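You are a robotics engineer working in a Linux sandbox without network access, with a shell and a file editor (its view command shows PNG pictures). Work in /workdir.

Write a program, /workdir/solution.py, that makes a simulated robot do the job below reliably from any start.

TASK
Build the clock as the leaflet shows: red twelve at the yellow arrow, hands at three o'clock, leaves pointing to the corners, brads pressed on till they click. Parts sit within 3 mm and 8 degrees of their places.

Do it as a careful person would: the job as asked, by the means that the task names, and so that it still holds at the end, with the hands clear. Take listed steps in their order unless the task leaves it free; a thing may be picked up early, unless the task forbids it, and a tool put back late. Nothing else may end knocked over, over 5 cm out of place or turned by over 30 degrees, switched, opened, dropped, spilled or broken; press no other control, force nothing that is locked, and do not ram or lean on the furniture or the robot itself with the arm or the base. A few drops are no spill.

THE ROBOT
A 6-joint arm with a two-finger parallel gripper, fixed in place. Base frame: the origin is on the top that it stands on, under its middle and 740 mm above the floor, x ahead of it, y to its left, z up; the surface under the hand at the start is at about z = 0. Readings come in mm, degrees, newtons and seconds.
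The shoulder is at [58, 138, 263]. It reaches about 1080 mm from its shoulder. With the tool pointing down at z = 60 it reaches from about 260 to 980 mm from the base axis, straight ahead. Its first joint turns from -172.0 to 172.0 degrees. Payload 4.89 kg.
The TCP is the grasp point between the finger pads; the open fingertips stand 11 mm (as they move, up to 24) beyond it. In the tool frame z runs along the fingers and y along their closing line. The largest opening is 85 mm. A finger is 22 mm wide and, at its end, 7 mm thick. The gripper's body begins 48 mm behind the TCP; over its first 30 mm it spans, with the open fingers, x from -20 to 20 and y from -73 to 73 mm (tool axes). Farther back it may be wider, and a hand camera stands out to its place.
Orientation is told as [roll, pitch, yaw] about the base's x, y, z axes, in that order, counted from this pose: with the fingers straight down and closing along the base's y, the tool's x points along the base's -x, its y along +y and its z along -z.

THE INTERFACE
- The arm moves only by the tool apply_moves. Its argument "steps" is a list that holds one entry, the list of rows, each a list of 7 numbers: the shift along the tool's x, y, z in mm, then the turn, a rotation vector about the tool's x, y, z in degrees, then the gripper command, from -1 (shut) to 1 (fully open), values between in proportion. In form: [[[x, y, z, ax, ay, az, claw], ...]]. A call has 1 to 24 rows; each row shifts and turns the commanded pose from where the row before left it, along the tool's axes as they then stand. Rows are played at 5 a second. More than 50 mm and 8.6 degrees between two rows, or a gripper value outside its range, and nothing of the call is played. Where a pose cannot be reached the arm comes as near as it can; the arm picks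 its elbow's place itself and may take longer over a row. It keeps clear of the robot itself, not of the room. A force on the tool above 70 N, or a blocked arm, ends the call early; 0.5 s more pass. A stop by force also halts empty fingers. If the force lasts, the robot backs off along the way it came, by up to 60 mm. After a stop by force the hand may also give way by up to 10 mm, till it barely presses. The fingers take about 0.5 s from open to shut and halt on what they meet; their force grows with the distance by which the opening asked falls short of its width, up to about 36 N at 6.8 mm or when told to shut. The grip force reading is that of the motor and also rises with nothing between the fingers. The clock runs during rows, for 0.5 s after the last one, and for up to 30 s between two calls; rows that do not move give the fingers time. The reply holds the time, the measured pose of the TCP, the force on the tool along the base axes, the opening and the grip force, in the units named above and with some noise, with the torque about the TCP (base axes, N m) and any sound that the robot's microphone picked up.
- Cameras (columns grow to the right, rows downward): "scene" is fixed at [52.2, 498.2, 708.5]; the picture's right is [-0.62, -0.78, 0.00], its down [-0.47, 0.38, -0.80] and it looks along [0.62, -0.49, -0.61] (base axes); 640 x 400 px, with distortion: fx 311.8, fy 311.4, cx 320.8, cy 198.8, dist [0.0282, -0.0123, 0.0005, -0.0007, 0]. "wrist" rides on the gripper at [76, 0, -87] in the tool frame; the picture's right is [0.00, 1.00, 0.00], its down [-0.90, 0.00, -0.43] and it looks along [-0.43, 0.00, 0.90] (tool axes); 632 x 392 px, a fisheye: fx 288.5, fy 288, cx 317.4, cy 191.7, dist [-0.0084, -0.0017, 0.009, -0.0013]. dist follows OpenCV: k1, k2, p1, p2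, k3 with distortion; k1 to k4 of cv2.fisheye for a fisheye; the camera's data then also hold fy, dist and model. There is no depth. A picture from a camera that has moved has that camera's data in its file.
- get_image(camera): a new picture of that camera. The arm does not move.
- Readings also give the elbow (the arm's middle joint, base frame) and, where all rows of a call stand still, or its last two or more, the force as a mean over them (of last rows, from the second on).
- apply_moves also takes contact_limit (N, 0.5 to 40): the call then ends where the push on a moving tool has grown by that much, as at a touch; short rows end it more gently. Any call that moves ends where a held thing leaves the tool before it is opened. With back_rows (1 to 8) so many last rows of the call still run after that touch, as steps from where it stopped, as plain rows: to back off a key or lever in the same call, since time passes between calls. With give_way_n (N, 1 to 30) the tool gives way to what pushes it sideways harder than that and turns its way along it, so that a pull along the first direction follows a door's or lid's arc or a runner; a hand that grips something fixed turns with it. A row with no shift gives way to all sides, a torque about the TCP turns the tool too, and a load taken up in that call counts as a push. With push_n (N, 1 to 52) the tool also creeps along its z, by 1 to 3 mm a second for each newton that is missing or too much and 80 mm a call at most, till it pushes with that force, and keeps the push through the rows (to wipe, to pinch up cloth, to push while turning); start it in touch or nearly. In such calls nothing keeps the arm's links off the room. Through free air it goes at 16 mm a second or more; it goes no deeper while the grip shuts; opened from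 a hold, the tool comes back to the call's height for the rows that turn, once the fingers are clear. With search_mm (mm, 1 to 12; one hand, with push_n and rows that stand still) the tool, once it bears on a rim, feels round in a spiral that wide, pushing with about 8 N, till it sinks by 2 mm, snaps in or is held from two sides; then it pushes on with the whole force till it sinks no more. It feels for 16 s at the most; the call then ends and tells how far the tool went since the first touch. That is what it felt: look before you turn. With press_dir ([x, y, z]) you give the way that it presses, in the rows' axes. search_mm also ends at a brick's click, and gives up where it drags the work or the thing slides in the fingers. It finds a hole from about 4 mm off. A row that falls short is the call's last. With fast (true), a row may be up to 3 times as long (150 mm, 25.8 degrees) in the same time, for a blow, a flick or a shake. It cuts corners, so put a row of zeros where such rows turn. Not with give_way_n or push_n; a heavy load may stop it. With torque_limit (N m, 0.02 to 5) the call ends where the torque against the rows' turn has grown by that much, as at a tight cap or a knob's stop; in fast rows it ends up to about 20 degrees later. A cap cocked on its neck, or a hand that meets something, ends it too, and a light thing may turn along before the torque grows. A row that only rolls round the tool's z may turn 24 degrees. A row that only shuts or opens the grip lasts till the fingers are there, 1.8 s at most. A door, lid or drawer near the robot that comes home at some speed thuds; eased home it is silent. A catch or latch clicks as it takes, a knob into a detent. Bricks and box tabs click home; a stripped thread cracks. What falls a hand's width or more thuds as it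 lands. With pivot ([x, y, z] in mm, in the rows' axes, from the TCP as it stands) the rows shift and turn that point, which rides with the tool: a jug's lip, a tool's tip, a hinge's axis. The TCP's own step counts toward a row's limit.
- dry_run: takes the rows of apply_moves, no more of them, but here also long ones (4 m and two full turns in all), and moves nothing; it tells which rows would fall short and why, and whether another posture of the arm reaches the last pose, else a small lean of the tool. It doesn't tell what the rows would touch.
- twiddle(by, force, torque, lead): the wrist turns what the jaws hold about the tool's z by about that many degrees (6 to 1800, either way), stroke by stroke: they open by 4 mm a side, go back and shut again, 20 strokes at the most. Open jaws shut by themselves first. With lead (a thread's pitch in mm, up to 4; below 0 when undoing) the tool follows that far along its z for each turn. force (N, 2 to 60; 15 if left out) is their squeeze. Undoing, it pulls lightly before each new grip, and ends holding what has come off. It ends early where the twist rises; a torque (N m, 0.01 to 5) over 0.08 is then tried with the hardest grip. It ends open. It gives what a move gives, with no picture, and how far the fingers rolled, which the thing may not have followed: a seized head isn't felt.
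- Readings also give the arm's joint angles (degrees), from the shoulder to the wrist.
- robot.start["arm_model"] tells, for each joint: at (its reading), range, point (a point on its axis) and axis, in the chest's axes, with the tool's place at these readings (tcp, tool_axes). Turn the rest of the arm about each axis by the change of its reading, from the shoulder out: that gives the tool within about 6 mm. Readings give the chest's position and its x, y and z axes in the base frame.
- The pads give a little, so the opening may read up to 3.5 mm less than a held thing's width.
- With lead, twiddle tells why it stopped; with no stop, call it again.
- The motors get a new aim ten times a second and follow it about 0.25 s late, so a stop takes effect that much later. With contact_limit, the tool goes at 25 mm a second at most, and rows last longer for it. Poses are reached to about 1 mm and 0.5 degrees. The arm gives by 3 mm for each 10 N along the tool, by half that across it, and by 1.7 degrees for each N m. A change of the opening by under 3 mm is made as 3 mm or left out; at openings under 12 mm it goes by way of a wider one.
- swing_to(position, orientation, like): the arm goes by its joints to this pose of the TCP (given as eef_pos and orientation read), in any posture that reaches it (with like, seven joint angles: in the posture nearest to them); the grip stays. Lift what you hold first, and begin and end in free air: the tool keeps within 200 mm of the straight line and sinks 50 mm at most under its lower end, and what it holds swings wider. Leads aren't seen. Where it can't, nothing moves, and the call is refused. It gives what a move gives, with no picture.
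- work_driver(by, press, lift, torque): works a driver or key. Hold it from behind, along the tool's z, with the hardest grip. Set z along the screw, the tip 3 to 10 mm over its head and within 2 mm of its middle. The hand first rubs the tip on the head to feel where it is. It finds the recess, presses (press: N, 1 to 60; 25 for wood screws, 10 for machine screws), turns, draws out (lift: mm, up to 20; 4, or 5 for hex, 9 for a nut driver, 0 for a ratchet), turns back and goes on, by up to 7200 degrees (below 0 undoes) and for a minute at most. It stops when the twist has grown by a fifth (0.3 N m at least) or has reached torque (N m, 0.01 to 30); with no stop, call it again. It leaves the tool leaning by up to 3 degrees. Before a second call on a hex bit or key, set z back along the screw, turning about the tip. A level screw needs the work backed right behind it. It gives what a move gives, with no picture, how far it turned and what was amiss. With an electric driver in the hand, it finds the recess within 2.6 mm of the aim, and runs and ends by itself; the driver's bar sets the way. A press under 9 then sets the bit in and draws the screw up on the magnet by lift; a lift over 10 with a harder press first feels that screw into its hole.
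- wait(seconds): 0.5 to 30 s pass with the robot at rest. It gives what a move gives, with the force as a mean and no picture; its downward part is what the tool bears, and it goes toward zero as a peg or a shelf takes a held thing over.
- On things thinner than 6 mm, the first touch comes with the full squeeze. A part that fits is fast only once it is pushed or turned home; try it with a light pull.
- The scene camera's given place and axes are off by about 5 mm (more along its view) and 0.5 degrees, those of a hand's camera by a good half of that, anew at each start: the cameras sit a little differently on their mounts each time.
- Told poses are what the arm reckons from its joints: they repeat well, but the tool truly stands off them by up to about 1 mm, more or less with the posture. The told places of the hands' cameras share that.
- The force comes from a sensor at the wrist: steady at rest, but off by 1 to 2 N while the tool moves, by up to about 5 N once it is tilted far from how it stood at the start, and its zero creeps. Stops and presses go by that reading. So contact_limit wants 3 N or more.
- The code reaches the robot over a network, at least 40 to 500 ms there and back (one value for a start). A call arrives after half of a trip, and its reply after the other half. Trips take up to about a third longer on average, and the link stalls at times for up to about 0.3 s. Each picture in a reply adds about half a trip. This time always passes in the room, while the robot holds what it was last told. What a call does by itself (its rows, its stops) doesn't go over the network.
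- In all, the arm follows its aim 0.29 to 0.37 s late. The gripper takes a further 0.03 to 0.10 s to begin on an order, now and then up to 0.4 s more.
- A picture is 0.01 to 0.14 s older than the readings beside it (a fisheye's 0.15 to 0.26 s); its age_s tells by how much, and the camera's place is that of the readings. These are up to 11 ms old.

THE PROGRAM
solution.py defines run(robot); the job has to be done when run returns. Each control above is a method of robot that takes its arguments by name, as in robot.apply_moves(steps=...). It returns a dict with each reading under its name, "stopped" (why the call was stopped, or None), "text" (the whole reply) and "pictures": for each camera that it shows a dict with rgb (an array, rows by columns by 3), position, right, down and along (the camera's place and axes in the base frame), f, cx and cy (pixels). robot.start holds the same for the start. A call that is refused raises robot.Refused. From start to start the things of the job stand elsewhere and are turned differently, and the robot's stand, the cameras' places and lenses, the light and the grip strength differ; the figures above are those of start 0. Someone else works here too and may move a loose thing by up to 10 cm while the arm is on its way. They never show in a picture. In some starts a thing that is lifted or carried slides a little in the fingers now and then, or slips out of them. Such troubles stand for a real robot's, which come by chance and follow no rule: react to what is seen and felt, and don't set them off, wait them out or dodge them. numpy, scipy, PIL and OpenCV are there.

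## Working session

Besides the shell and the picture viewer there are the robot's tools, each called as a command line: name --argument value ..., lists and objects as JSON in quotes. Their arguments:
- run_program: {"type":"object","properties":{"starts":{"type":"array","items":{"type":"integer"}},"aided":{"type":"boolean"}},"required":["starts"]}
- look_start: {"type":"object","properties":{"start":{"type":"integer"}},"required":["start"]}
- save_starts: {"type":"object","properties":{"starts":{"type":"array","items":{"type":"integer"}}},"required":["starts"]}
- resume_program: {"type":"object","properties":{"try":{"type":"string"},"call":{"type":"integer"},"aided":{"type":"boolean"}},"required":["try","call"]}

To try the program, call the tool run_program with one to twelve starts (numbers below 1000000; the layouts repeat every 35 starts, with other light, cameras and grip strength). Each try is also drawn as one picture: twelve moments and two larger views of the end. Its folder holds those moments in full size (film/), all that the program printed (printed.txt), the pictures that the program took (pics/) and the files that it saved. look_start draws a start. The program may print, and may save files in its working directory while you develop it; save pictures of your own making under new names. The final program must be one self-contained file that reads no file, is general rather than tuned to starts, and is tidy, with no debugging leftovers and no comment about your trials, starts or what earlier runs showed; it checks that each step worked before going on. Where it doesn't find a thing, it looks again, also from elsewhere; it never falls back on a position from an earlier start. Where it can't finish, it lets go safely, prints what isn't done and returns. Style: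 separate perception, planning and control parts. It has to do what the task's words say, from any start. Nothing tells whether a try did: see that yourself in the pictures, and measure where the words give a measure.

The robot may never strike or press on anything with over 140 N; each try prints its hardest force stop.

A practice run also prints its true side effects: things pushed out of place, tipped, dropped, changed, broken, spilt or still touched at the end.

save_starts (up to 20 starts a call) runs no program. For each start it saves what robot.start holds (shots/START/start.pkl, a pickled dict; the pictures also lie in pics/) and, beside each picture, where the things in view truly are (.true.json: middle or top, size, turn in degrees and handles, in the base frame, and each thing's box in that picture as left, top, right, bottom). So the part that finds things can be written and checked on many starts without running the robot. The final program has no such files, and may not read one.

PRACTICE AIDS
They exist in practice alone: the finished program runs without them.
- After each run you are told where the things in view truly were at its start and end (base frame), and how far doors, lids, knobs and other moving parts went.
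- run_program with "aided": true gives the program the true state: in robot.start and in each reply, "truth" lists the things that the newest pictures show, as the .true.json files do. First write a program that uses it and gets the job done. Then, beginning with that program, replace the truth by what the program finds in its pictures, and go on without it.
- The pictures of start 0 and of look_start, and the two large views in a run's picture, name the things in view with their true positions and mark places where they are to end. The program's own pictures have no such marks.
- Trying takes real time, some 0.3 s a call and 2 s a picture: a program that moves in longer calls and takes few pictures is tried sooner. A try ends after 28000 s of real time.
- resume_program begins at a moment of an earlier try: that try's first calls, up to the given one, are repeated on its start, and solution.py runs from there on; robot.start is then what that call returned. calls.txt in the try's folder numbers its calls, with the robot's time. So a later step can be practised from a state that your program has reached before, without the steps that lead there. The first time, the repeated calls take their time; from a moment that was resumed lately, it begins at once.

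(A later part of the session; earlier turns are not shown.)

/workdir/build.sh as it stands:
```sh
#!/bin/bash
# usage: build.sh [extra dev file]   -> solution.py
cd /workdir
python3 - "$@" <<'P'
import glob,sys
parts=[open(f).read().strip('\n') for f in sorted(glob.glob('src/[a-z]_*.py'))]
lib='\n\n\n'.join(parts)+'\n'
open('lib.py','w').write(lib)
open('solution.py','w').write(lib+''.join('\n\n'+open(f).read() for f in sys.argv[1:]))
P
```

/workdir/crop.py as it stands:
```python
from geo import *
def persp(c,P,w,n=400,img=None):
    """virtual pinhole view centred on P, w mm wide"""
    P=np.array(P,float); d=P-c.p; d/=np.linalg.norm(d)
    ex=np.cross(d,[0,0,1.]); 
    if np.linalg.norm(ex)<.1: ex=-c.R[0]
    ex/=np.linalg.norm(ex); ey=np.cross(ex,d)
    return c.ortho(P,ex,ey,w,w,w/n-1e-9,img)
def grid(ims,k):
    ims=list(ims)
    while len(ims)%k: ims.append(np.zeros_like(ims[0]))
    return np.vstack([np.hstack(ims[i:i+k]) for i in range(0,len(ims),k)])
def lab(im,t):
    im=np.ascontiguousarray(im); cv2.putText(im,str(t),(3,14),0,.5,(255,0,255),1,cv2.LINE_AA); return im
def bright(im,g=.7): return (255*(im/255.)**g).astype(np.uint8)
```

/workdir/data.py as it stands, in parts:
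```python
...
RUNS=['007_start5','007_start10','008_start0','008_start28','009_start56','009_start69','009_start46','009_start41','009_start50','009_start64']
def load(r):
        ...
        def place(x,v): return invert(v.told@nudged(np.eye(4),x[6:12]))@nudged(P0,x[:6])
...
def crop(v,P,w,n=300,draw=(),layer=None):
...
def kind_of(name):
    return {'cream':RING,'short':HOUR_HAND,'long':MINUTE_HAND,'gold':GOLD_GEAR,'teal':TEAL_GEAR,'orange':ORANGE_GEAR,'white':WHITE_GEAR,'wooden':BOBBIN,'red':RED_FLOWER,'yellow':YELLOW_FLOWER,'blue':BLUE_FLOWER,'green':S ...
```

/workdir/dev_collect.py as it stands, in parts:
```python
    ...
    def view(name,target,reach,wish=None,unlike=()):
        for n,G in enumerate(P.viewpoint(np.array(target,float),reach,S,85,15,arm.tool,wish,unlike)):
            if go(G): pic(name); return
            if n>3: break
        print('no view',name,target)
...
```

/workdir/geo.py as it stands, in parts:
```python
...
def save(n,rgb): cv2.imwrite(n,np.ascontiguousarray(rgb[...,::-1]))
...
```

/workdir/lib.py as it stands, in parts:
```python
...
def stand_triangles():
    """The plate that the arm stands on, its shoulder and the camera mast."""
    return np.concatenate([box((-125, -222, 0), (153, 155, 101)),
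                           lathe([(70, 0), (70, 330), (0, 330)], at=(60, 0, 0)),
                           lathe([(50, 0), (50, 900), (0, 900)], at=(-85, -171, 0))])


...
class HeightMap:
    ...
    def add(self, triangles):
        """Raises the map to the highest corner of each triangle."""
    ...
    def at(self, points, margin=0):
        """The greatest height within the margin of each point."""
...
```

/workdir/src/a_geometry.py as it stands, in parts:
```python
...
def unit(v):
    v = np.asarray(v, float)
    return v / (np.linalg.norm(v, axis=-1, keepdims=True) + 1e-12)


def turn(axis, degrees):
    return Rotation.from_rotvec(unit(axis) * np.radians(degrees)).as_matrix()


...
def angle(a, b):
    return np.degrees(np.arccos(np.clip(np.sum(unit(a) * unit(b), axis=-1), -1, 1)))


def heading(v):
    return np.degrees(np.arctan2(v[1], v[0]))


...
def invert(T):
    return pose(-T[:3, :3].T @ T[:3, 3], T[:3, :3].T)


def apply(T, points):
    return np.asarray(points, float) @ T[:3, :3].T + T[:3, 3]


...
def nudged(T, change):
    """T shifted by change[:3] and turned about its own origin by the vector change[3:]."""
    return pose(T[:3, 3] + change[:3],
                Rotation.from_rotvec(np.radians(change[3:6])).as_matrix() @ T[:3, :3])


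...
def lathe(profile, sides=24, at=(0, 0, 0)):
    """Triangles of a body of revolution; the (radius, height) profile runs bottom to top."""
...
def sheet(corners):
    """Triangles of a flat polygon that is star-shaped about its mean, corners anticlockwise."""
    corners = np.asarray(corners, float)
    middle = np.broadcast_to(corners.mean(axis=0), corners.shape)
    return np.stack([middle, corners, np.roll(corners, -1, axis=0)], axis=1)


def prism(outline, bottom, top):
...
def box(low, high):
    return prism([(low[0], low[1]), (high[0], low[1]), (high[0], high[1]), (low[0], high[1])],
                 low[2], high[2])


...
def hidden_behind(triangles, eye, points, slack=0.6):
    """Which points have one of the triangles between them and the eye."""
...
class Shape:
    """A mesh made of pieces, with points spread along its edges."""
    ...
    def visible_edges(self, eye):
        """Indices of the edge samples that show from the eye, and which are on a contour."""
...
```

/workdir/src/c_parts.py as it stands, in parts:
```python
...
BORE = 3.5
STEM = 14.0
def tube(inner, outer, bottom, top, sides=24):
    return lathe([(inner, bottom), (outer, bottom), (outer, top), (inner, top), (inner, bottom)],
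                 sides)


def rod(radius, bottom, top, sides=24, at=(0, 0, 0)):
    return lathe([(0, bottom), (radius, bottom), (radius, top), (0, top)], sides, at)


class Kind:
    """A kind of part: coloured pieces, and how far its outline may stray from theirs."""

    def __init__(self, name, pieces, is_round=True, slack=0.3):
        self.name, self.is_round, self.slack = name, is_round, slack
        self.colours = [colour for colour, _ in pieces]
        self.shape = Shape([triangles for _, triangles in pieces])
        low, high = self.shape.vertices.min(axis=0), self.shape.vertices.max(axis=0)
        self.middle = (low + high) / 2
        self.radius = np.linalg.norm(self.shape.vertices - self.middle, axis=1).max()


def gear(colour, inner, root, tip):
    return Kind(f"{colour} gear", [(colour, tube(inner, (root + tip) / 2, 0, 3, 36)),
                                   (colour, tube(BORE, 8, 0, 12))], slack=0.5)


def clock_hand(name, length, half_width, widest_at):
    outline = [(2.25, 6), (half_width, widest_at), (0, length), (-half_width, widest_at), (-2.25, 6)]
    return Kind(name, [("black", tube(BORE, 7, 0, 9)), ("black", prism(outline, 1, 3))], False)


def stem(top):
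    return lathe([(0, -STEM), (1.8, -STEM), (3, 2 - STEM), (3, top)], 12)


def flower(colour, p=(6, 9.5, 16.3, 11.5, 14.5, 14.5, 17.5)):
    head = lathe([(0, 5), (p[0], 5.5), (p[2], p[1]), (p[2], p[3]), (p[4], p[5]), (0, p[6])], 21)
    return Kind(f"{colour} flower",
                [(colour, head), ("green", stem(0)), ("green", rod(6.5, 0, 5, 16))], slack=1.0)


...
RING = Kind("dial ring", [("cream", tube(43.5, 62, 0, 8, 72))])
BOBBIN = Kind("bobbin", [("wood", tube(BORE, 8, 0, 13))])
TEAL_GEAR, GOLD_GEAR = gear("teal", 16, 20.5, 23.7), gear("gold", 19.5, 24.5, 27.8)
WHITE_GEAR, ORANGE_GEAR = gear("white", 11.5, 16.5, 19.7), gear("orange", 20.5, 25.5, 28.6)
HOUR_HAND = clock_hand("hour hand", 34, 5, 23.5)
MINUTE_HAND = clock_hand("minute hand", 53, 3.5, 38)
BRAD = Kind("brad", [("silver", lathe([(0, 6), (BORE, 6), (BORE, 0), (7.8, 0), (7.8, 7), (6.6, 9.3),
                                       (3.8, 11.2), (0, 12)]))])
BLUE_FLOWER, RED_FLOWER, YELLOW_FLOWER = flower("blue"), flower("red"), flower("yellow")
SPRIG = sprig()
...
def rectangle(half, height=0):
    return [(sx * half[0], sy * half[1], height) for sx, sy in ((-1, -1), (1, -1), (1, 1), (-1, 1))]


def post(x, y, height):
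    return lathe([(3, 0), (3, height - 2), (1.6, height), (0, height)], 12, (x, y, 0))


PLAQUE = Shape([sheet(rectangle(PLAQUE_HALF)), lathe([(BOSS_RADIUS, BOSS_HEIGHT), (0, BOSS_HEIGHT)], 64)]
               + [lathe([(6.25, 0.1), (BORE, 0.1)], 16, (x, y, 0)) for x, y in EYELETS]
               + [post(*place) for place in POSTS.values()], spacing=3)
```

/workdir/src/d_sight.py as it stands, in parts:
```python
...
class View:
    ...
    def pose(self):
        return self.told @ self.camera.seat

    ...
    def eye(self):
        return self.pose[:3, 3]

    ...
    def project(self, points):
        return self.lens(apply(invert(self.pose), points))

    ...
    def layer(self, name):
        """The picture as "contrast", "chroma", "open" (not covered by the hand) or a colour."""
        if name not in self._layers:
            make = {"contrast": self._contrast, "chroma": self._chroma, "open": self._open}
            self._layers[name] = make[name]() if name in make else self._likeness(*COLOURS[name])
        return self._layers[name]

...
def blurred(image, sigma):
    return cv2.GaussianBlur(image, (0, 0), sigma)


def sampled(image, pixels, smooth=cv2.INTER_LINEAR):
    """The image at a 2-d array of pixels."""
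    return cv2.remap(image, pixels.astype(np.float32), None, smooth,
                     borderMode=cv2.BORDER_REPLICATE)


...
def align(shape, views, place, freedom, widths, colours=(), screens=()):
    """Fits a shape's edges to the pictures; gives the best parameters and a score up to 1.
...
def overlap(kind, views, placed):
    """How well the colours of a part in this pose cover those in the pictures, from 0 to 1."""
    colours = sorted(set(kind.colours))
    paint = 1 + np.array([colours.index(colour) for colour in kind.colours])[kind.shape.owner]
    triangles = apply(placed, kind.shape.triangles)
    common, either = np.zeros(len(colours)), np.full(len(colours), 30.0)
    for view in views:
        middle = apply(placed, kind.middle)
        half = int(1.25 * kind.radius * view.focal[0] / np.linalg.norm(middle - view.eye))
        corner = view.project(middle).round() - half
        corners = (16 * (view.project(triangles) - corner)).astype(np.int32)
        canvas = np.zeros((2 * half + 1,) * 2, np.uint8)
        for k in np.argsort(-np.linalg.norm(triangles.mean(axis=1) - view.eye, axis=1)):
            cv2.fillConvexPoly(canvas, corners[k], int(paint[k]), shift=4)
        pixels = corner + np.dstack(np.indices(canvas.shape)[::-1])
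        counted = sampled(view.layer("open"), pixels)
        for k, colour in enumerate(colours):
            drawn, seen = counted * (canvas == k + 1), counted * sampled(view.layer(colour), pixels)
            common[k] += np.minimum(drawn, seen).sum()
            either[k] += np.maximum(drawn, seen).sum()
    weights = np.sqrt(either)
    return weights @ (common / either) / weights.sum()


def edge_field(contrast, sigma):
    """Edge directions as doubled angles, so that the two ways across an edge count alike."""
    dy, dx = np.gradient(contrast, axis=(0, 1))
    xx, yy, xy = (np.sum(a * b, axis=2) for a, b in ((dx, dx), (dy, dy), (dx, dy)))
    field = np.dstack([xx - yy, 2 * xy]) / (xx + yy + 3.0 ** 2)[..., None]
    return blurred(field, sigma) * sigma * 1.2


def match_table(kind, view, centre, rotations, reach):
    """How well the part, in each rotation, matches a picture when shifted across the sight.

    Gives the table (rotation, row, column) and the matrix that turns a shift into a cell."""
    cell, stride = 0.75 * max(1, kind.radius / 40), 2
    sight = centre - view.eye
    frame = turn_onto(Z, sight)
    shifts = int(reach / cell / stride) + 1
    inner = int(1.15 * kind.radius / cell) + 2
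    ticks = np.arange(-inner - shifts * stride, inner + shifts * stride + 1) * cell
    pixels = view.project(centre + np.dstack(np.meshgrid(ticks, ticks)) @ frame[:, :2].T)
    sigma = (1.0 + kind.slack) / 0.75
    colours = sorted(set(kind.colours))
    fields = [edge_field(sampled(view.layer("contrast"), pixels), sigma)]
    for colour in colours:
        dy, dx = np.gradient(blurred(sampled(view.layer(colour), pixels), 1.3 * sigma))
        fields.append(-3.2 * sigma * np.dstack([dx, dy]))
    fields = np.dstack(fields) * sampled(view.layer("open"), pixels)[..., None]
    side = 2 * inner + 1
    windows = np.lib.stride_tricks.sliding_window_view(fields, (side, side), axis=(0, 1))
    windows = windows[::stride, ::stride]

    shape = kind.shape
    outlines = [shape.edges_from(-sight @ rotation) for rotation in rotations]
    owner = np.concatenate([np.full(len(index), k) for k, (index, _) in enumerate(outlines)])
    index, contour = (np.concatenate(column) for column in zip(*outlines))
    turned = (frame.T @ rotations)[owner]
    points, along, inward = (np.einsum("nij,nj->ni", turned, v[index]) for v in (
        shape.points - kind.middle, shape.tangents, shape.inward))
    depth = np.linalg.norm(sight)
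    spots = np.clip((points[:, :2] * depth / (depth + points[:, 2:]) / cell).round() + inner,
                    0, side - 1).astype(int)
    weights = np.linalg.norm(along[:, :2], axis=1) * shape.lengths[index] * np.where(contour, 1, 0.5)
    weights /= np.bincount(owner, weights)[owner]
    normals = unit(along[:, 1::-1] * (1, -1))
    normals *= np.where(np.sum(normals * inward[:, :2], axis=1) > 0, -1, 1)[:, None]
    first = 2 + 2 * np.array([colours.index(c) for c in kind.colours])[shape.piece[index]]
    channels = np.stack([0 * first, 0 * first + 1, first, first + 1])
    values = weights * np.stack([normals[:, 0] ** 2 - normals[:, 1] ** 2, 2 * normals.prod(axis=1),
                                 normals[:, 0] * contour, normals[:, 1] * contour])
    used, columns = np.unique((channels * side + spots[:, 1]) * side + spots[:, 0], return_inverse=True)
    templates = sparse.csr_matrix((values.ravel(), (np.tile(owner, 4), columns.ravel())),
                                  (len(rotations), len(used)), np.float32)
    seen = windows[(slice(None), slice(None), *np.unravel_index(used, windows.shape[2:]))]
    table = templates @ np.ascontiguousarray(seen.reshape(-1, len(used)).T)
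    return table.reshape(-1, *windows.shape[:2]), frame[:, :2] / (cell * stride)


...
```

```bash
cd /workdir && python3 - <<'E'
import re
p='/workdir/src/c_parts.py'; s=open(p).read()
a=s.index('def flower('); b=s.index('RING = ')
s=s[:a]+'''def flower(colour):
    head = lathe([(0, 6.2), (8.5, 6.2), (17.8, 10.7), (17.8, 11.7), (16, 15.2), (2.5, 19.5),
                  (0, 19.5)], 21)
    return Kind(f"{colour} flower",
                [(colour, head), ("green", stem()), ("green", rod(6, 0.5, 6.2, 16))], slack=1.0)


def sprig():
    def blade(direction, length, half_width):
        along = np.array([0.2, 0.4, 0.6, 0.8, 1, 0.8, 0.6, 0.4, 0.2])
        across = np.array([0.45, 0.9, 1, 0.65, 0, -0.65, -1, -0.9, -0.45])
        corners = np.stack([half_width * across, length * along, 6.5 + 4 * along], axis=1)
        return "green", sheet(corners) @ turn(Z, direction).T

    hub = lathe([(0, 0), (8, 0), (8, 11), (0, 14)])
    return Kind("leaf sprig", [("green", hub), ("green", stem()), blade(0, 33.5, 8.3),
                               blade(34.5, 27.5, 6.3), blade(-34.5, 27.5, 6.3)], False, slack=0.8)


'''+s[b:]
s=s.replace('''def stem(top):
    return lathe([(0, -STEM), (1.8, -STEM), (3, 2 - STEM), (3, top)], 12)''','''def stem():
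    return lathe([(0, 0.4 - STEM), (1.8, 0.4 - STEM), (3, 2.4 - STEM), (3, 0.5)], 12)''')
s=s.replace("               + [post(*place)","               + [sheet([(0, 66, 0.1), (9, 87, 0.1), (-9, 87, 0.1)])]\n               + [post(*place)")
s+='''
ARROW = (0, 80, 0)

# The workplace: a mat, two wooden racks on it, and the leaflet leaning at its far edge.
MAT_HALF, MAT_TOP = (420, 170), 8.0
MAT = Shape([sheet(rectangle(MAT_HALF))], spacing=6)
RACK_HALVES, RACK_HEIGHT = [(125, 21), (55, 19)], 18.0
RACKS = [Shape([sheet(rectangle(half))], spacing=3) for half in RACK_HALVES]
LEAFLET_HALF, LEAFLET_LEAN = (210, 150), 30
LEAFLET = Shape([sheet(rectangle(LEAFLET_HALF)) + (0, LEAFLET_HALF[1], 0)], spacing=6)
'''
open(p,'w').write(s)
p='/workdir/src/d_sight.py'; s=open(p).read()
a=s.index('def match_table(')
s=s[:a]+'''def fields_at(view, pixels, colours, sigma):
    """Edge directions and the slopes of the colours, two channels each, on a grid of pixels."""
    fields = [edge_field(sampled(view.layer("contrast"), pixels), sigma)]
    for colour in colours:
        dy, dx = np.gradient(blurred(sampled(view.layer(colour), pixels), 1.3 * sigma))
        fields.append(-3.2 * sigma * np.dstack([dx, dy]))
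    return np.dstack(fields) * sampled(view.layer("open"), pixels)[..., None]


def edge_channels(along, inward, contour):
    """What edges that run in these directions give in the channels of fields_at."""
    normals = unit(along[:, 1::-1] * (1, -1))
    normals *= np.where(np.sum(normals * inward[:, :2], axis=1) > 0, -1, 1)[:, None]
    return np.stack([normals[:, 0] ** 2 - normals[:, 1] ** 2, 2 * normals.prod(axis=1),
                     normals[:, 0] * contour, normals[:, 1] * contour])


'''+s[a:]
a=s.index('    sigma = (1.0 + kind.slack)'); b=s.index('    side = 2 * inner')
s=s[:a]+'''    colours = sorted(set(kind.colours))
    fields = fields_at(view, pixels, colours, (1.0 + kind.slack) / 0.75)
'''+s[b:]
a=s.index('    normals = unit(along[:, 1::-1] * (1, -1))',s.index('def match_table')); b=s.index('    first = 2 + 2')
s=s[:a]+s[b:]
a=s.index('    values = weights * np.stack([normals'); b=s.index('    used, columns')
s=s[:a]+'    values = weights * edge_channels(along, inward, contour)\n'+s[b:]
s+='''

class Plan:
    """A level grid on which pictures are laid out as seen from above."""

    def __init__(self, centre, reach, cell, height):
        ticks = np.arange(-reach, reach + cell / 2, cell)
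        x, y = np.meshgrid(centre[0] + ticks, centre[1] + ticks)
        self.cell, self.points = cell, np.dstack([x, y, np.full_like(x, height)])

    def fields(self, view, colours, sigma):
        return fields_at(view, view.project(self.points), colours, sigma)

    def mosaic(self, views, colours, sigma):
        covers = sum(sampled(view.layer("open"), view.project(self.points)) for view in views)
        return sum(self.fields(view, colours, sigma) for view in views) / (covers[..., None] + 0.3)

    def template(self, shape, yaws, middle=(0, 0, 0)):
        """A shape's edges from above, averaged over the yaws, in the channels of fields_at."""
        index, contour = shape.visible_edges(middle + 1e4 * Z)
        half = int(np.linalg.norm((shape.points - middle)[:, :2], axis=1).max() / self.cell) + 1
        template = np.zeros((2 * half + 1, 2 * half + 1, 4), np.float32)
        for yaw in yaws:
            points, along, inward = (v[index] @ turn(Z, yaw).T for v in (
                shape.points - middle, shape.tangents, shape.inward))
            weights = np.linalg.norm(along[:, :2], axis=1) * shape.lengths[index]
            column, row = (points[:, :2] / self.cell).round().astype(int).T + half
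            np.add.at(template, (row, column),
                      (edge_channels(along, inward, contour) * weights / weights.sum()).T)
        return template / len(yaws)

    @staticmethod
    def match(fields, template):
        return sum(cv2.filter2D(fields[..., k], -1, template[..., k], borderType=cv2.BORDER_CONSTANT)
                   for k in range(fields.shape[2]))

    def best_places(self, fields, shape, yaws, count):
        """The level poses in which the shape matches the fields best."""
        places = []
        for yaw in yaws:
            _, score, _, (column, row) = cv2.minMaxLoc(self.match(fields, self.template(shape, [yaw])))
            places.append((score, pose(self.points[row, column], turn(Z, yaw))))
        return [T for _, T in sorted(places, key=lambda place: -place[0])[:count]]

    def peaks(self, scores, spacing, least):
        size = int(spacing / self.cell) * 2 + 1
        top = (scores == cv2.dilate(scores, np.ones((size, size), np.uint8))) & (scores > least)
        return list(zip(scores[top], self.points[top]))


def settle(shape, views, guess, freedom, widths, colours=(), screens=()):
    """The pose of a piece of the workplace near the guess, and its score."""
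    values, score = align(shape, views, lambda values, view: invert(view.pose) @ nudged(guess, values),
                          freedom, widths, colours, screens)
    return nudged(guess, values), score
'''
open(p,'w').write(s)
E
./build.sh; cat > t.py <<'E'
from data import *
ims=[]
for r in RUNS[:2]+RUNS[4:]:
    V,M,T,P=load(r); vs=V['over']; cam=vs[0].camera; seat=cam.seat; cam.seat=np.eye(4); t0=time.time()
    pl=Plan((450,0),600,2.5,28); F=pl.mosaic(vs,[],1.5)
    C=pl.best_places(F,PLAQUE,range(0,360,4),6)
    R=[settle(PLAQUE,vs,c,[9,9,5,0,0,3],(8,5,3,2)) for c in C]; b=max(R,key=lambda f:f[1])
    print(r,(invert(P)@b[0])[:3,3],round(heading((invert(P)@b[0])[:3,0]),1),np.array([f[1] for f in R]),[round(heading((invert(P)@f[0])[:3,0])) for f in R],'%.1f'%(time.time()-t0))
    pl=Plan(P[:3,3],620,4,8); F=pl.mosaic(vs,['mat'],1.5)
    C=pl.best_places(F,MAT,range(0,180,2),2); m,s=settle(MAT,vs,C[0],[9,9,0,0,0,3],(10,6,4,2),['mat'],[stand_triangles()])
    print('   mat',(invert(M)@m)[:3,3],round(heading((invert(M)@m)[:3,0]),1),'%.2f %.1f'%(s,time.time()-t0))
    cam.seat=seat
    m,s=settle(MAT,V['survey'],m,[9,9,0,0,0,3],(6,4,2,1,.5),['mat'],[stand_triangles()]); print('   mat',(invert(M)@m)[:3,3],round(heading((invert(M)@m)[:3,0]),1),s)
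    def fitsize(T,half,col,views):
        o=[]
        for a,b in zip(rectangle(half),np.roll(rectangle(half),-1,0)):
            a=np.array(a,float); n=unit(np.cross(b-a,Z)); sh=Shape([np.array([[a,b,(a+b)/2-5*n]])],spacing=3); k=np.abs(sh.tangents@n)<1e-3
            sh.lengths=sh.lengths*k
            x,s=align(sh,views,lambda x,v:invert(v.pose)@T@pose(x[0]*n),[9],(6,4,2,1,.5),[col],[stand_triangles()]); o.append(x[0])
        return np.array(o)
    print('   sides',fitsize(m,MAT_HALF,'mat',V['survey']))
    pl=Plan(m[:3,3],460,2,26); F=pl.mosaic(V['survey'],['wood'],1.5)
    for sh,h in zip(RACKS,RACK_HALVES):
        C=pl.best_places(F,sh,range(0,180,3),1); k,s=settle(sh,V['survey'],C[0],[9,9,0,0,0,3],(4,2,1,.5),['wood']); print('   rack',(invert(M)@k)[:3,3],round(heading((invert(M)@k)[:3,0]),1),round(s,2),fitsize(k,h,'wood',V['survey']))
    L=M@pose((0,212,0),turn(X,60)); l,s=settle(LEAFLET,vs+V['cal'],L,[20,20,0,0,0,3],(15,10,6,4,2),['white']); print('   leaflet',(invert(M)@l)[:3,3],round(s,2),fitsize(l@pose((0,150,0)),LEAFLET_HALF,'white',vs+V['cal']+V['survey']))
    if len(ims)<3: ims+=[crop(v,apply(M,(0,150,50)),700,400,[(LEAFLET,l),(MAT,m),(PLAQUE,P)]) for v in vs]
save('v/a.png',grid(ims,3))
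E
python3 t.py
```

```text
007_start5 [6.07 0.3  9.53] -0.1 [0.75 0.53 0.75 0.53 0.75 0.53] [0, 180, 0, -180, 0, 180] 1.6
   mat [ 3.28 31.54  8.  ] 179.4 0.38 3.3
   mat [-0.32 29.72  8.  ] 180.0 0.7018744451436538
   sides [-0.01  0.    0.   -0.03]
   rack [264.72 150.09  26.  ] 179.9 0.34 [-1.18  0.22 -0.71  0.21]
   rack [334.94 149.77  26.  ] 180.0 0.32 [ 1.1   7.58  1.03 -0.04]
   leaflet [ 15.86 207.37   0.  ] 0.57 [0.6  2.05 4.34 1.51]
007_start10 [ 0.56  0.   -0.38] 0.2 [0.81 0.56 0.81 0.56 0.81 0.56] [0, -180, 0, -180, 0, -180] 1.8
   mat [ 1.25 30.39  8.  ] -179.8 0.53 3.5
   mat [ 0.38 29.8   8.  ] 180.0 0.5740455552015657
   sides [0.01 0.21 0.28 0.23]
   rack [265.71 149.97  26.  ] 179.9 0.47 [-1.08  0.03 -0.86  0.03]
   rack [335.74 149.68  26.  ] -180.0 0.37 [1.22 0.38 0.91 0.  ]
   leaflet [  2.2 209.6   0. ] 0.49 [-0.48  1.16  0.    3.93]
009_start56 [-2.13  3.63 -5.35] 0.1 [0.76 0.56 0.76 0.56 0.76 0.56] [0, 180, 0, -180, 0, 180] 1.7
   mat [-0.43 32.07  8.  ] -180.0 0.64 3.5
   mat [-0.7  29.07  8.  ] 180.0 0.5901625031596914
   sides [-0.04 -0.24 -0.17 -0.4 ]
   rack [264.26 149.13  26.  ] 179.7 0.34 [-0.98  0.1  -0.82  0.06]
   rack [334.29 149.54  26.  ] -179.8 0.37 [0.47 3.09 1.72 0.05]
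   leaflet [-15.32 206.57   0.  ] 0.45 [-2.03  2.34  3.77 -0.54]
009_start69 [ 1.22 -1.94  1.91] -0.1 [0.86 0.62 0.86 0.62 0.86 0.62] [0, 180, 0, 180, 0, 180] 1.8
   mat [ 1.74 30.03  8.  ] 179.9 0.56 3.6
   mat [ 1.15 31.23  8.  ] 180.0 0.5217364538812742
   sides [-0.    0.69  0.01  0.6 ]
   rack [266.69 151.29  26.  ] -180.0 0.35 [-1.03  0.35 -0.79  0.39]
   rack [293.25 151.09  26.  ] 180.0 0.28 [1.14 3.49 0.99 5.7 ]
   leaflet [  3.09 213.34   0.  ] 0.5 [ 2.97  2.7   0.   -3.  ]
009_start46 [ 0.25  2.4  -6.2 ] 0.1 [0.78 0.55 0.78 0.55 0.78 0.55] [0, -180, 0, -180, 0, 180] 1.7
   mat [ 1.4 31.4  8. ] 179.9 0.54 3.4
   mat [-1.02 29.66  8.  ] -179.9 0.5800520718384562
   sides [-0.01 -0.29 -0.05 -0.4 ]
   rack [263.75 150.14  26.  ] 180.0 0.37 [-0.87 -0.12 -0.88 -0.06]
   rack [333.68 149.97  26.  ] -179.8 0.35 [ 1.29 -5.32  0.91  0.  ]
   leaflet [ -1.71 205.83   0.  ] 0.51 [-1.64  1.19  4.16 -3.68]
009_start41 [-0.14  0.96 -5.51] -0.2 [0.84 0.84 0.57 0.57 0.56 0.84] [0, 0, 180, 180, 180, 0] 1.7
   mat [ 0.9  29.26  8.  ] 179.6 0.51 3.4
   mat [ 1.23 30.42  8.  ] -180.0 0.570818596327049
   sides [-0.02  0.34 -0.02  0.05]
   rack [266.53 150.47  26.  ] 179.8 0.33 [-0.76  0.55 -0.7   0.21]
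   rack [222.83 150.09  26.  ] 179.9 0.25 [ 1.61 -5.45  0.84 -0.92]
   leaflet [ -2.42 207.43   0.  ] 0.44 [-1.68 -2.09  3.91 -6.24]
009_start50 [-0.91  3.26 -1.69] -0.3 [0.79 0.79 0.54 0.54 0.79 0.54] [0, 0, 179, 179, 0, 179] 1.8
   mat [ 3.87 30.34  8.  ] 179.6 0.54 3.6
   mat [ 0.88 30.34  8.  ] -180.0 0.6264689114337375
   sides [0.07 0.11 0.18 0.01]
   rack [265.9  150.03  26.  ] 180.0 0.45 [-0.69  0.11 -1.33  0.06]
   rack [335.97 150.63  26.  ] -179.8 0.46 [ 0.73 -0.39  1.33  0.01]
   leaflet [ -0.97 208.75   0.  ] 0.47 [-0.68  2.58  0.75 -6.25]
009_start64 [1.35 0.6  1.82] 0.1 [0.87 0.87 0.62 0.62 0.87 0.62] [0, 0, -180, -180, 0, 180] 1.7
   mat [ 0.02 32.04  8.  ] -179.9 0.61 3.4
   mat [ 0.45 29.94  8.  ] -180.0 0.45882569805361834
   sides [-0.13  1.26 -0.13 -0.11]
   rack [265.48 150.32  26.  ] 179.8 0.39 [-1.26  1.23 -0.72  0.57]
   rack [336.03 150.54  26.  ] -179.9 0.45 [ 0.42  0.53  1.68 -0.02]
   leaflet [  8.45 209.55   0.  ] 0.54 [-1.01 -2.96  3.91 -6.72]
```

View /workdir/v/a.png

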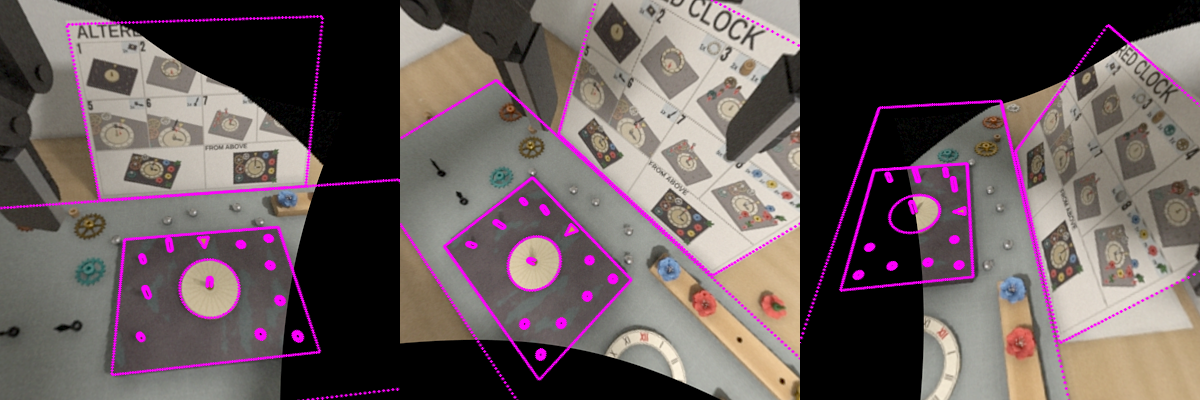

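```bash
cd /workdir && cat > t.py <<'E'
from data import *
ims=[]
for r in RUNS[:2]+RUNS[4:]:
    V,M,T,P=load(r); vs=V['over']+V['cal']+V['survey']
    m,s=settle(MAT,V['survey'],M@pose((0,30,8)),[9,9,0,0,0,3],(2,1,.5),['mat'],[stand_triangles()])
    def fitsize(T,half,col,views):
        o=[]
        for a,b in zip(rectangle(half),np.roll(rectangle(half),-1,0)):
            a=np.array(a,float); n=unit(np.cross(b-a,Z)); sh=Shape([np.array([[a,b,(a+b)/2-5*n]])],spacing=3); k=np.abs(sh.tangents@n)<1e-3
            sh.lengths=sh.lengths*k
            x,s=align(sh,views,lambda x,v:invert(v.pose)@T@pose(x[0]*n),[9],(4,2,1,.5),[col],[stand_triangles()]); o.append(x[0])
        return np.array(o)
    k,s=settle(RACKS[1],vs,m@pose((350,-13,18),turn(Z,90)),[9,9,0,0,0,3],(4,2,1,.5),['wood'],[stand_triangles()]); print('   rack',(invert(m)@k)[:3,3],round(heading((invert(m)@k)[:3,0]),1),round(s,2),fitsize(k,RACK_HALVES[1],'wood',vs))
    L=m@pose((0,178,-8),turn(X,60))
    def place(x,v): return invert(v.pose)@L@pose((x[0],0,x[1]),turn(X,x[2]))
    x,s=align(LEAFLET,vs,place,[10,10,5],(8,6,4,2,1),['white'],[stand_triangles()]); l=L@pose((x[0],0,x[1]),turn(X,x[2]))
    print('   leaflet',x,round(s,2),fitsize(l@pose((0,150,0)),LEAFLET_HALF,'white',vs))
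E
python3 t.py
```

```text
   rack [349.76 -10.02  18.  ] 89.0 0.5 [1.07 0.2  0.7  0.23]
   leaflet [16.64  2.11  1.46] 0.66 [-0.48  0.68  4.57  0.38]
   rack [349.85  -9.92  18.  ] 89.3 0.52 [1.04 0.04 0.52 0.05]
   leaflet [0.41 4.45 1.47] 0.51 [-1.33  0.32  0.    0.39]
   rack [349.27 -10.01  18.  ] 89.0 0.47 [ 1.09 -0.01  0.8   0.  ]
   leaflet [-13.38   4.42   0.67] 0.49 [-1.59  0.08  3.48  0.28]
   rack [350.13 -10.07  18.  ] 89.5 0.49 [ 1.12 -0.01  0.53 -0.05]
   leaflet [-0.03  5.29  0.91] 0.5 [-2.05  0.43  0.    0.37]
   rack [348.8  -10.16  18.  ] 90.0 0.43 [1.75 0.08 0.2  0.24]
   leaflet [0.23 5.31 0.61] 0.53 [-1.23  0.17  3.38  0.25]
   rack [348.65 -10.17  18.  ] 89.1 0.32 [ 2.31 -0.02  0.13  4.72]
   leaflet [-0.52  5.56  0.71] 0.46 [-1.81  0.65  3.63  0.5 ]
   rack [349.49 -10.29  18.  ] 88.8 0.45 [1.17 0.11 0.84 4.83]
   leaflet [-0.52  4.79  0.68] 0.59 [-0.88  0.39  1.56  0.48]
   rack [349.22 -10.38  18.  ] 88.2 0.4 [1.3  0.19 0.8  4.74]
   leaflet [10.61  1.32  1.36] 0.43 [-2.4   1.04  5.12  0.58]
```

```bash
cd /workdir && python3 - <<'E'
p='/workdir/src/c_parts.py'; s=open(p).read()
s=s.replace("[(125, 21), (55, 19)]","[(125, 20), (55, 20)]").replace("LEAFLET_HALF, LEAFLET_LEAN = (210, 150), 30","LEAFLET_HALF, LEAFLET_LEAN = (210.5, 151), 29")
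s=s.replace("LEAFLET = Shape([sheet(rectangle(LEAFLET_HALF)) + (0, LEAFLET_HALF[1], 0)], spacing=6)",
"LEAFLET = Shape([(sheet(rectangle(LEAFLET_HALF)) + (0, LEAFLET_HALF[1], 0))\n                 @ turn(X, 90 - LEAFLET_LEAN).T + 6 * Z], spacing=6)")
s=s.replace('''    """A kind of part: coloured pieces, and how far its outline may stray from theirs."""

    def __init__(self, name, pieces, is_round=True, slack=0.3):
        self.name, self.is_round, self.slack = name, is_round, slack
''','''    """A kind of part: the coloured pieces that one sees, and the solid that one can touch.

    slack is how far the part's true outline may stray from that of its pieces."""

    def __init__(self, name, pieces, solid=None, is_round=True, slack=0.3):
        self.name, self.is_round, self.slack = name, is_round, slack
''').replace('''        low, high = self.shape.vertices.min''','''        self.solid = self.shape.triangles if solid is None else np.concatenate(solid)
        self.corners = np.unique(self.solid.reshape(-1, 3).round(2), axis=0)
        low, high = self.shape.vertices.min''')
s=s.replace('''(colour, tube(BORE, 8, 0, 12))], slack=0.5)''','''(colour, tube(BORE, 8, 0, 12))],
                [rod(tip, 0, 3), rod(8, 0, 12)], slack=0.5)''')
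s=s.replace('''("black", prism(outline, 1, 3))], False)''','''("black", prism(outline, 1, 3))],
                is_round=False)''')
s=s.replace('''("green", rod(6, 0.5, 6.2, 16))], slack=1.0)''','''("green", rod(6, 0.5, 6.2, 16))],
                [stem(), rod(6, 0, 6, 12), rod(17.5, 6, 18)], slack=1.0)''')
s=s.replace('''    return Kind("leaf sprig", [("green", hub), ("green", stem()), blade(0, 33.5, 8.3),
                               blade(34.5, 27.5, 6.3), blade(-34.5, 27.5, 6.3)], False, slack=0.8)''','''    fan = [(5, 6), (17, 19), (17, 24), (0, 36), (-17, 24), (-17, 19), (-5, 6)]
    return Kind("leaf sprig", [("green", hub), ("green", stem()), blade(0, 33.5, 8.3),
                               blade(34.5, 27.5, 6.3), blade(-34.5, 27.5, 6.3)],
                [stem(), rod(8, 0, 14), prism(fan, 7, 10)], is_round=False, slack=0.8)''')
s=s.replace('''    outline = [(2.25, 6), (half_width, widest_at), (0, length), (-half_width, widest_at), (-2.25, 6)]''','''    outline = [(2.25, 6), (half_width, widest_at), (0, length), (-half_width, widest_at),
               (-2.25, 6)]''')
open(p,'w').write(s)
E
cat > t.py <<'E'
from data import *
KINDS=[RING,ORANGE_GEAR,GOLD_GEAR,TEAL_GEAR,WHITE_GEAR,BLUE_FLOWER,RED_FLOWER,YELLOW_FLOWER,SPRIG,MINUTE_HAND,HOUR_HAND,BOBBIN,BRAD]
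def hints(views,kinds,M,P,scr):
    out={k:[] for k in kinds}; tm={}
    for v in views:
        d=v.pose[:3,:3]@unit((0,-.25,1)); c=v.eye+d*(14-v.eye[2])/d[2]
        pl=Plan(c,230,1.25,14); cols=sorted({k.colours[0] for k in kinds}); F=pl.fields(v,cols,1.3)
        for k in kinds:
            if k not in tm: tm[k]=pl.template(k.shape,range(0,360,10),k.middle if k.is_round or k is SPRIG else np.zeros(3))
            i=2+2*cols.index(k.colours[0]); S=pl.match(F[...,[0,1,i,i+1]],tm[k])
            pk=pl.peaks(S,10,.1)
            if not pk: continue
            pts=np.array([p for s,p in pk]); ok=~hidden_behind(scr,v.eye,pts)&(np.abs(apply(invert(M),pts)[:,:2]-(0,30))<(540,290)).all(1)&(angle(pts-v.eye,-Z)<48)
            out[k]+=[p for p,o in zip(pk,ok) if o]
    for k in kinds:
        L=[]
        for s,p in sorted(out[k],key=lambda a:-a[0]):
            if all(np.linalg.norm(p-q)>max(14,k.radius*.8) for _,q in L): L.append((s,p))
        out[k]=L
    return out
for r in RUNS[:7]:
    V,M,T,P=load(r); t0=time.time()
    scr=np.concatenate([stand_triangles(),apply(P,box((-130,-95,-20),(130,95,7))),apply(M@pose((0,208,0)),LEAFLET.triangles*(1.1,1,1))])
    H=hints(V['survey'],KINDS,M,P,scr); print(r,'%.1f'%(time.time()-t0))
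    for k in KINDS:
        tr=[np.array(t['centre']) for t in T if kind_of(t['name']) is k]
        print('  ',k.name[:9],' '.join(('%.2f'%s).lstrip('0')+(''.join('*%d'%np.linalg.norm((p-c)[:2]) for c in tr if np.linalg.norm((p-c)[:2])<26)) for s,p in H[k][:8 if k in(BRAD,BOBBIN) else 4]),end=' |')
    print()
E
./build.sh; python3 t.py
```

```text
007_start5 6.7
   dial ring 1.50*0 .37 .31 .30 |   orange ge .97*0 .87 .79 .74 |   gold gear .87 .86 .83 .74 |   teal gear .77 .76 .73 .72*0 |   white gea .74 .73 .71 .68 |   blue flow 1.16*21 1.08 1.07*1 1.03 |   red flowe 1.42*3 1.08*9 1.03 1.03 |   yellow fl 1.15*1 1.08 1.05*21 .93 |   leaf spri .27*14 .19 .17*6 .13 |   minute ha .43 .36 .34 .31*24 |   hour hand .75 .62 .60 .59 |   bobbin 1.20*1 .91 .88 .87 .83 .82 .81 .81 |   brad 1.26 1.08 .93 .92 .91 .91 .91 .89 |
007_start10 7.0
   dial ring 1.46*1 .30 .30 .29 |   orange ge .91*0 .74 .67 .64 |   gold gear .83 .74 .72*1 .69 |   teal gear .84*0 .64 .57 .56 |   white gea .69 .61*2 .60 .59 |   blue flow .95*22 .95 .94*2 .92*13 |   red flowe 1.28*6 .86 .83 .74 |   yellow fl 1.15*4 .94 .87 .74 |   leaf spri .20*18 .18*0 .16*7 .13 |   minute ha .40 .35 .34 .33 |   hour hand .71 .62 .61 .57 |   bobbin 1.13*2 .98*1 .94 .87 .79 .79 .79 .79 |   brad 1.16 1.05 .98 .94 .94 .93 .91 .90 |
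008_start0 7.5
   dial ring 1.50*0 .36 .33 .29 |   orange ge .90 .81*2 .76 .75 |   gold gear .91 .83 .74*0 .73 |   teal gear .74*0 .73 .71 .64 |   white gea .74 .72 .66 .65 |   blue flow 1.03 .95 .94 .90 |   red flowe 1.34*7 1.18*10 1.11*11 1.05*25 |   yellow fl 1.16*3 1.02 .95 .94 |   leaf spri .17*8 .13 .13 .12 |   minute ha .41 .39 .38 .37 |   hour hand .72 .72 .65 .63 |   bobbin 1.14*5 1.13*5 .93 .91 .88 .85 .83 .80 |   brad 1.18 1.13 .99 .96 .93 .92 .91 .91 |
008_start28 6.9
   dial ring 1.51*1 .49 .43 .36 |   orange ge .97*1 .82 .78 .76 |   gold gear .87 .81 .80 .79 |   teal gear .82 .78*0 .74 .72 |   white gea .77 .76 .71 .70 |   blue flow 1.04 1.00 .98 .95 |   red flowe 1.35*7 1.31*6 .99 .97*12 |   yellow fl 1.19*2 1.04 1.00 .99 |   leaf spri .21*4 .21*5 .16 .13 |   minute ha .43 .40 .35 .35 |   hour hand .73 .67 .67 .63 |   bobbin 1.10*3 1.00*1 .95 .92 .89 .88 .87 .86 |   brad 1.21 1.06 1.03 1.02 1.01 .99 .95 .93 |
009_start56 9.2
   dial ring 1.39*2 .32 .32 .31 |   orange ge .99*0 .87 .84 .77 |   gold gear .89 .86 .83 .81 |   teal gear .83 .76*0 .74 .71 |   white gea .79 .72 .70 .69 |   blue flow 1.19*17 1.09 1.05*5 .99*24 |   red flowe 1.42*4 1.14*10 1.05*17 .99*10 |   yellow fl 1.20*2 1.08 .92 .92 |   leaf spri .20*8 .17 .17*15 .13 |   minute ha .42 .37 .34*24 .34 |   hour hand .75 .64 .63 .61 |   bobbin 1.19*1 .99*1 .92 .90 .89 .87 .86 .85 |   brad 1.25 1.18 .99 .96 .96 .95 .94 .93 |
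009_start69 9.3
   dial ring 1.45*2 .33 .32 .31 |   orange ge .94*2 .80 .78 .74 |   gold gear .83 .80 .71 .67 |   teal gear .77*1 .74 .72 .72 |   white gea .76 .75 .71 .65 |   blue flow 1.13*20 1.08*4 1.02 .91*17 |   red flowe 1.30*7 .89 .89 .86 |   yellow fl 1.09*12 1.02 .97*7 .90 |   leaf spri .19 .19 .13 .12 |   minute ha .47 .38 .35 .34 |   hour hand .77 .68 .64 .63 |   bobbin 1.16*2 1.11*2 .89 .89 .88 .79 .78 .77 |   brad 1.23 1.19 .97 .95 .95 .95 .95 .93 |
009_start46 9.0
   dial ring 1.58*1 .40 .37 .35 |   orange ge .97*2 .84 .80 .72 |   gold gear .93 .85 .73 .69 |   teal gear .79 .75*1 .75 .61 |   white gea .81 .80 .73 .68 |   blue flow 1.23*16 1.11*3 1.07 1.01 |   red flowe 1.39*5 .98 .95 .88 |   yellow fl 1.07 1.00 .95 .88 |   leaf spri .22*7 .20*10 .13 .13 |   minute ha .37 .36 .36 .34 |   hour hand .73 .71 .63 .63 |   bobbin 1.17*2 1.14*1 .94 .91 .87 .85 .83 .83 |   brad 1.25 1.25 1.03 1.02 1.00 .99 .97 .93 |
```

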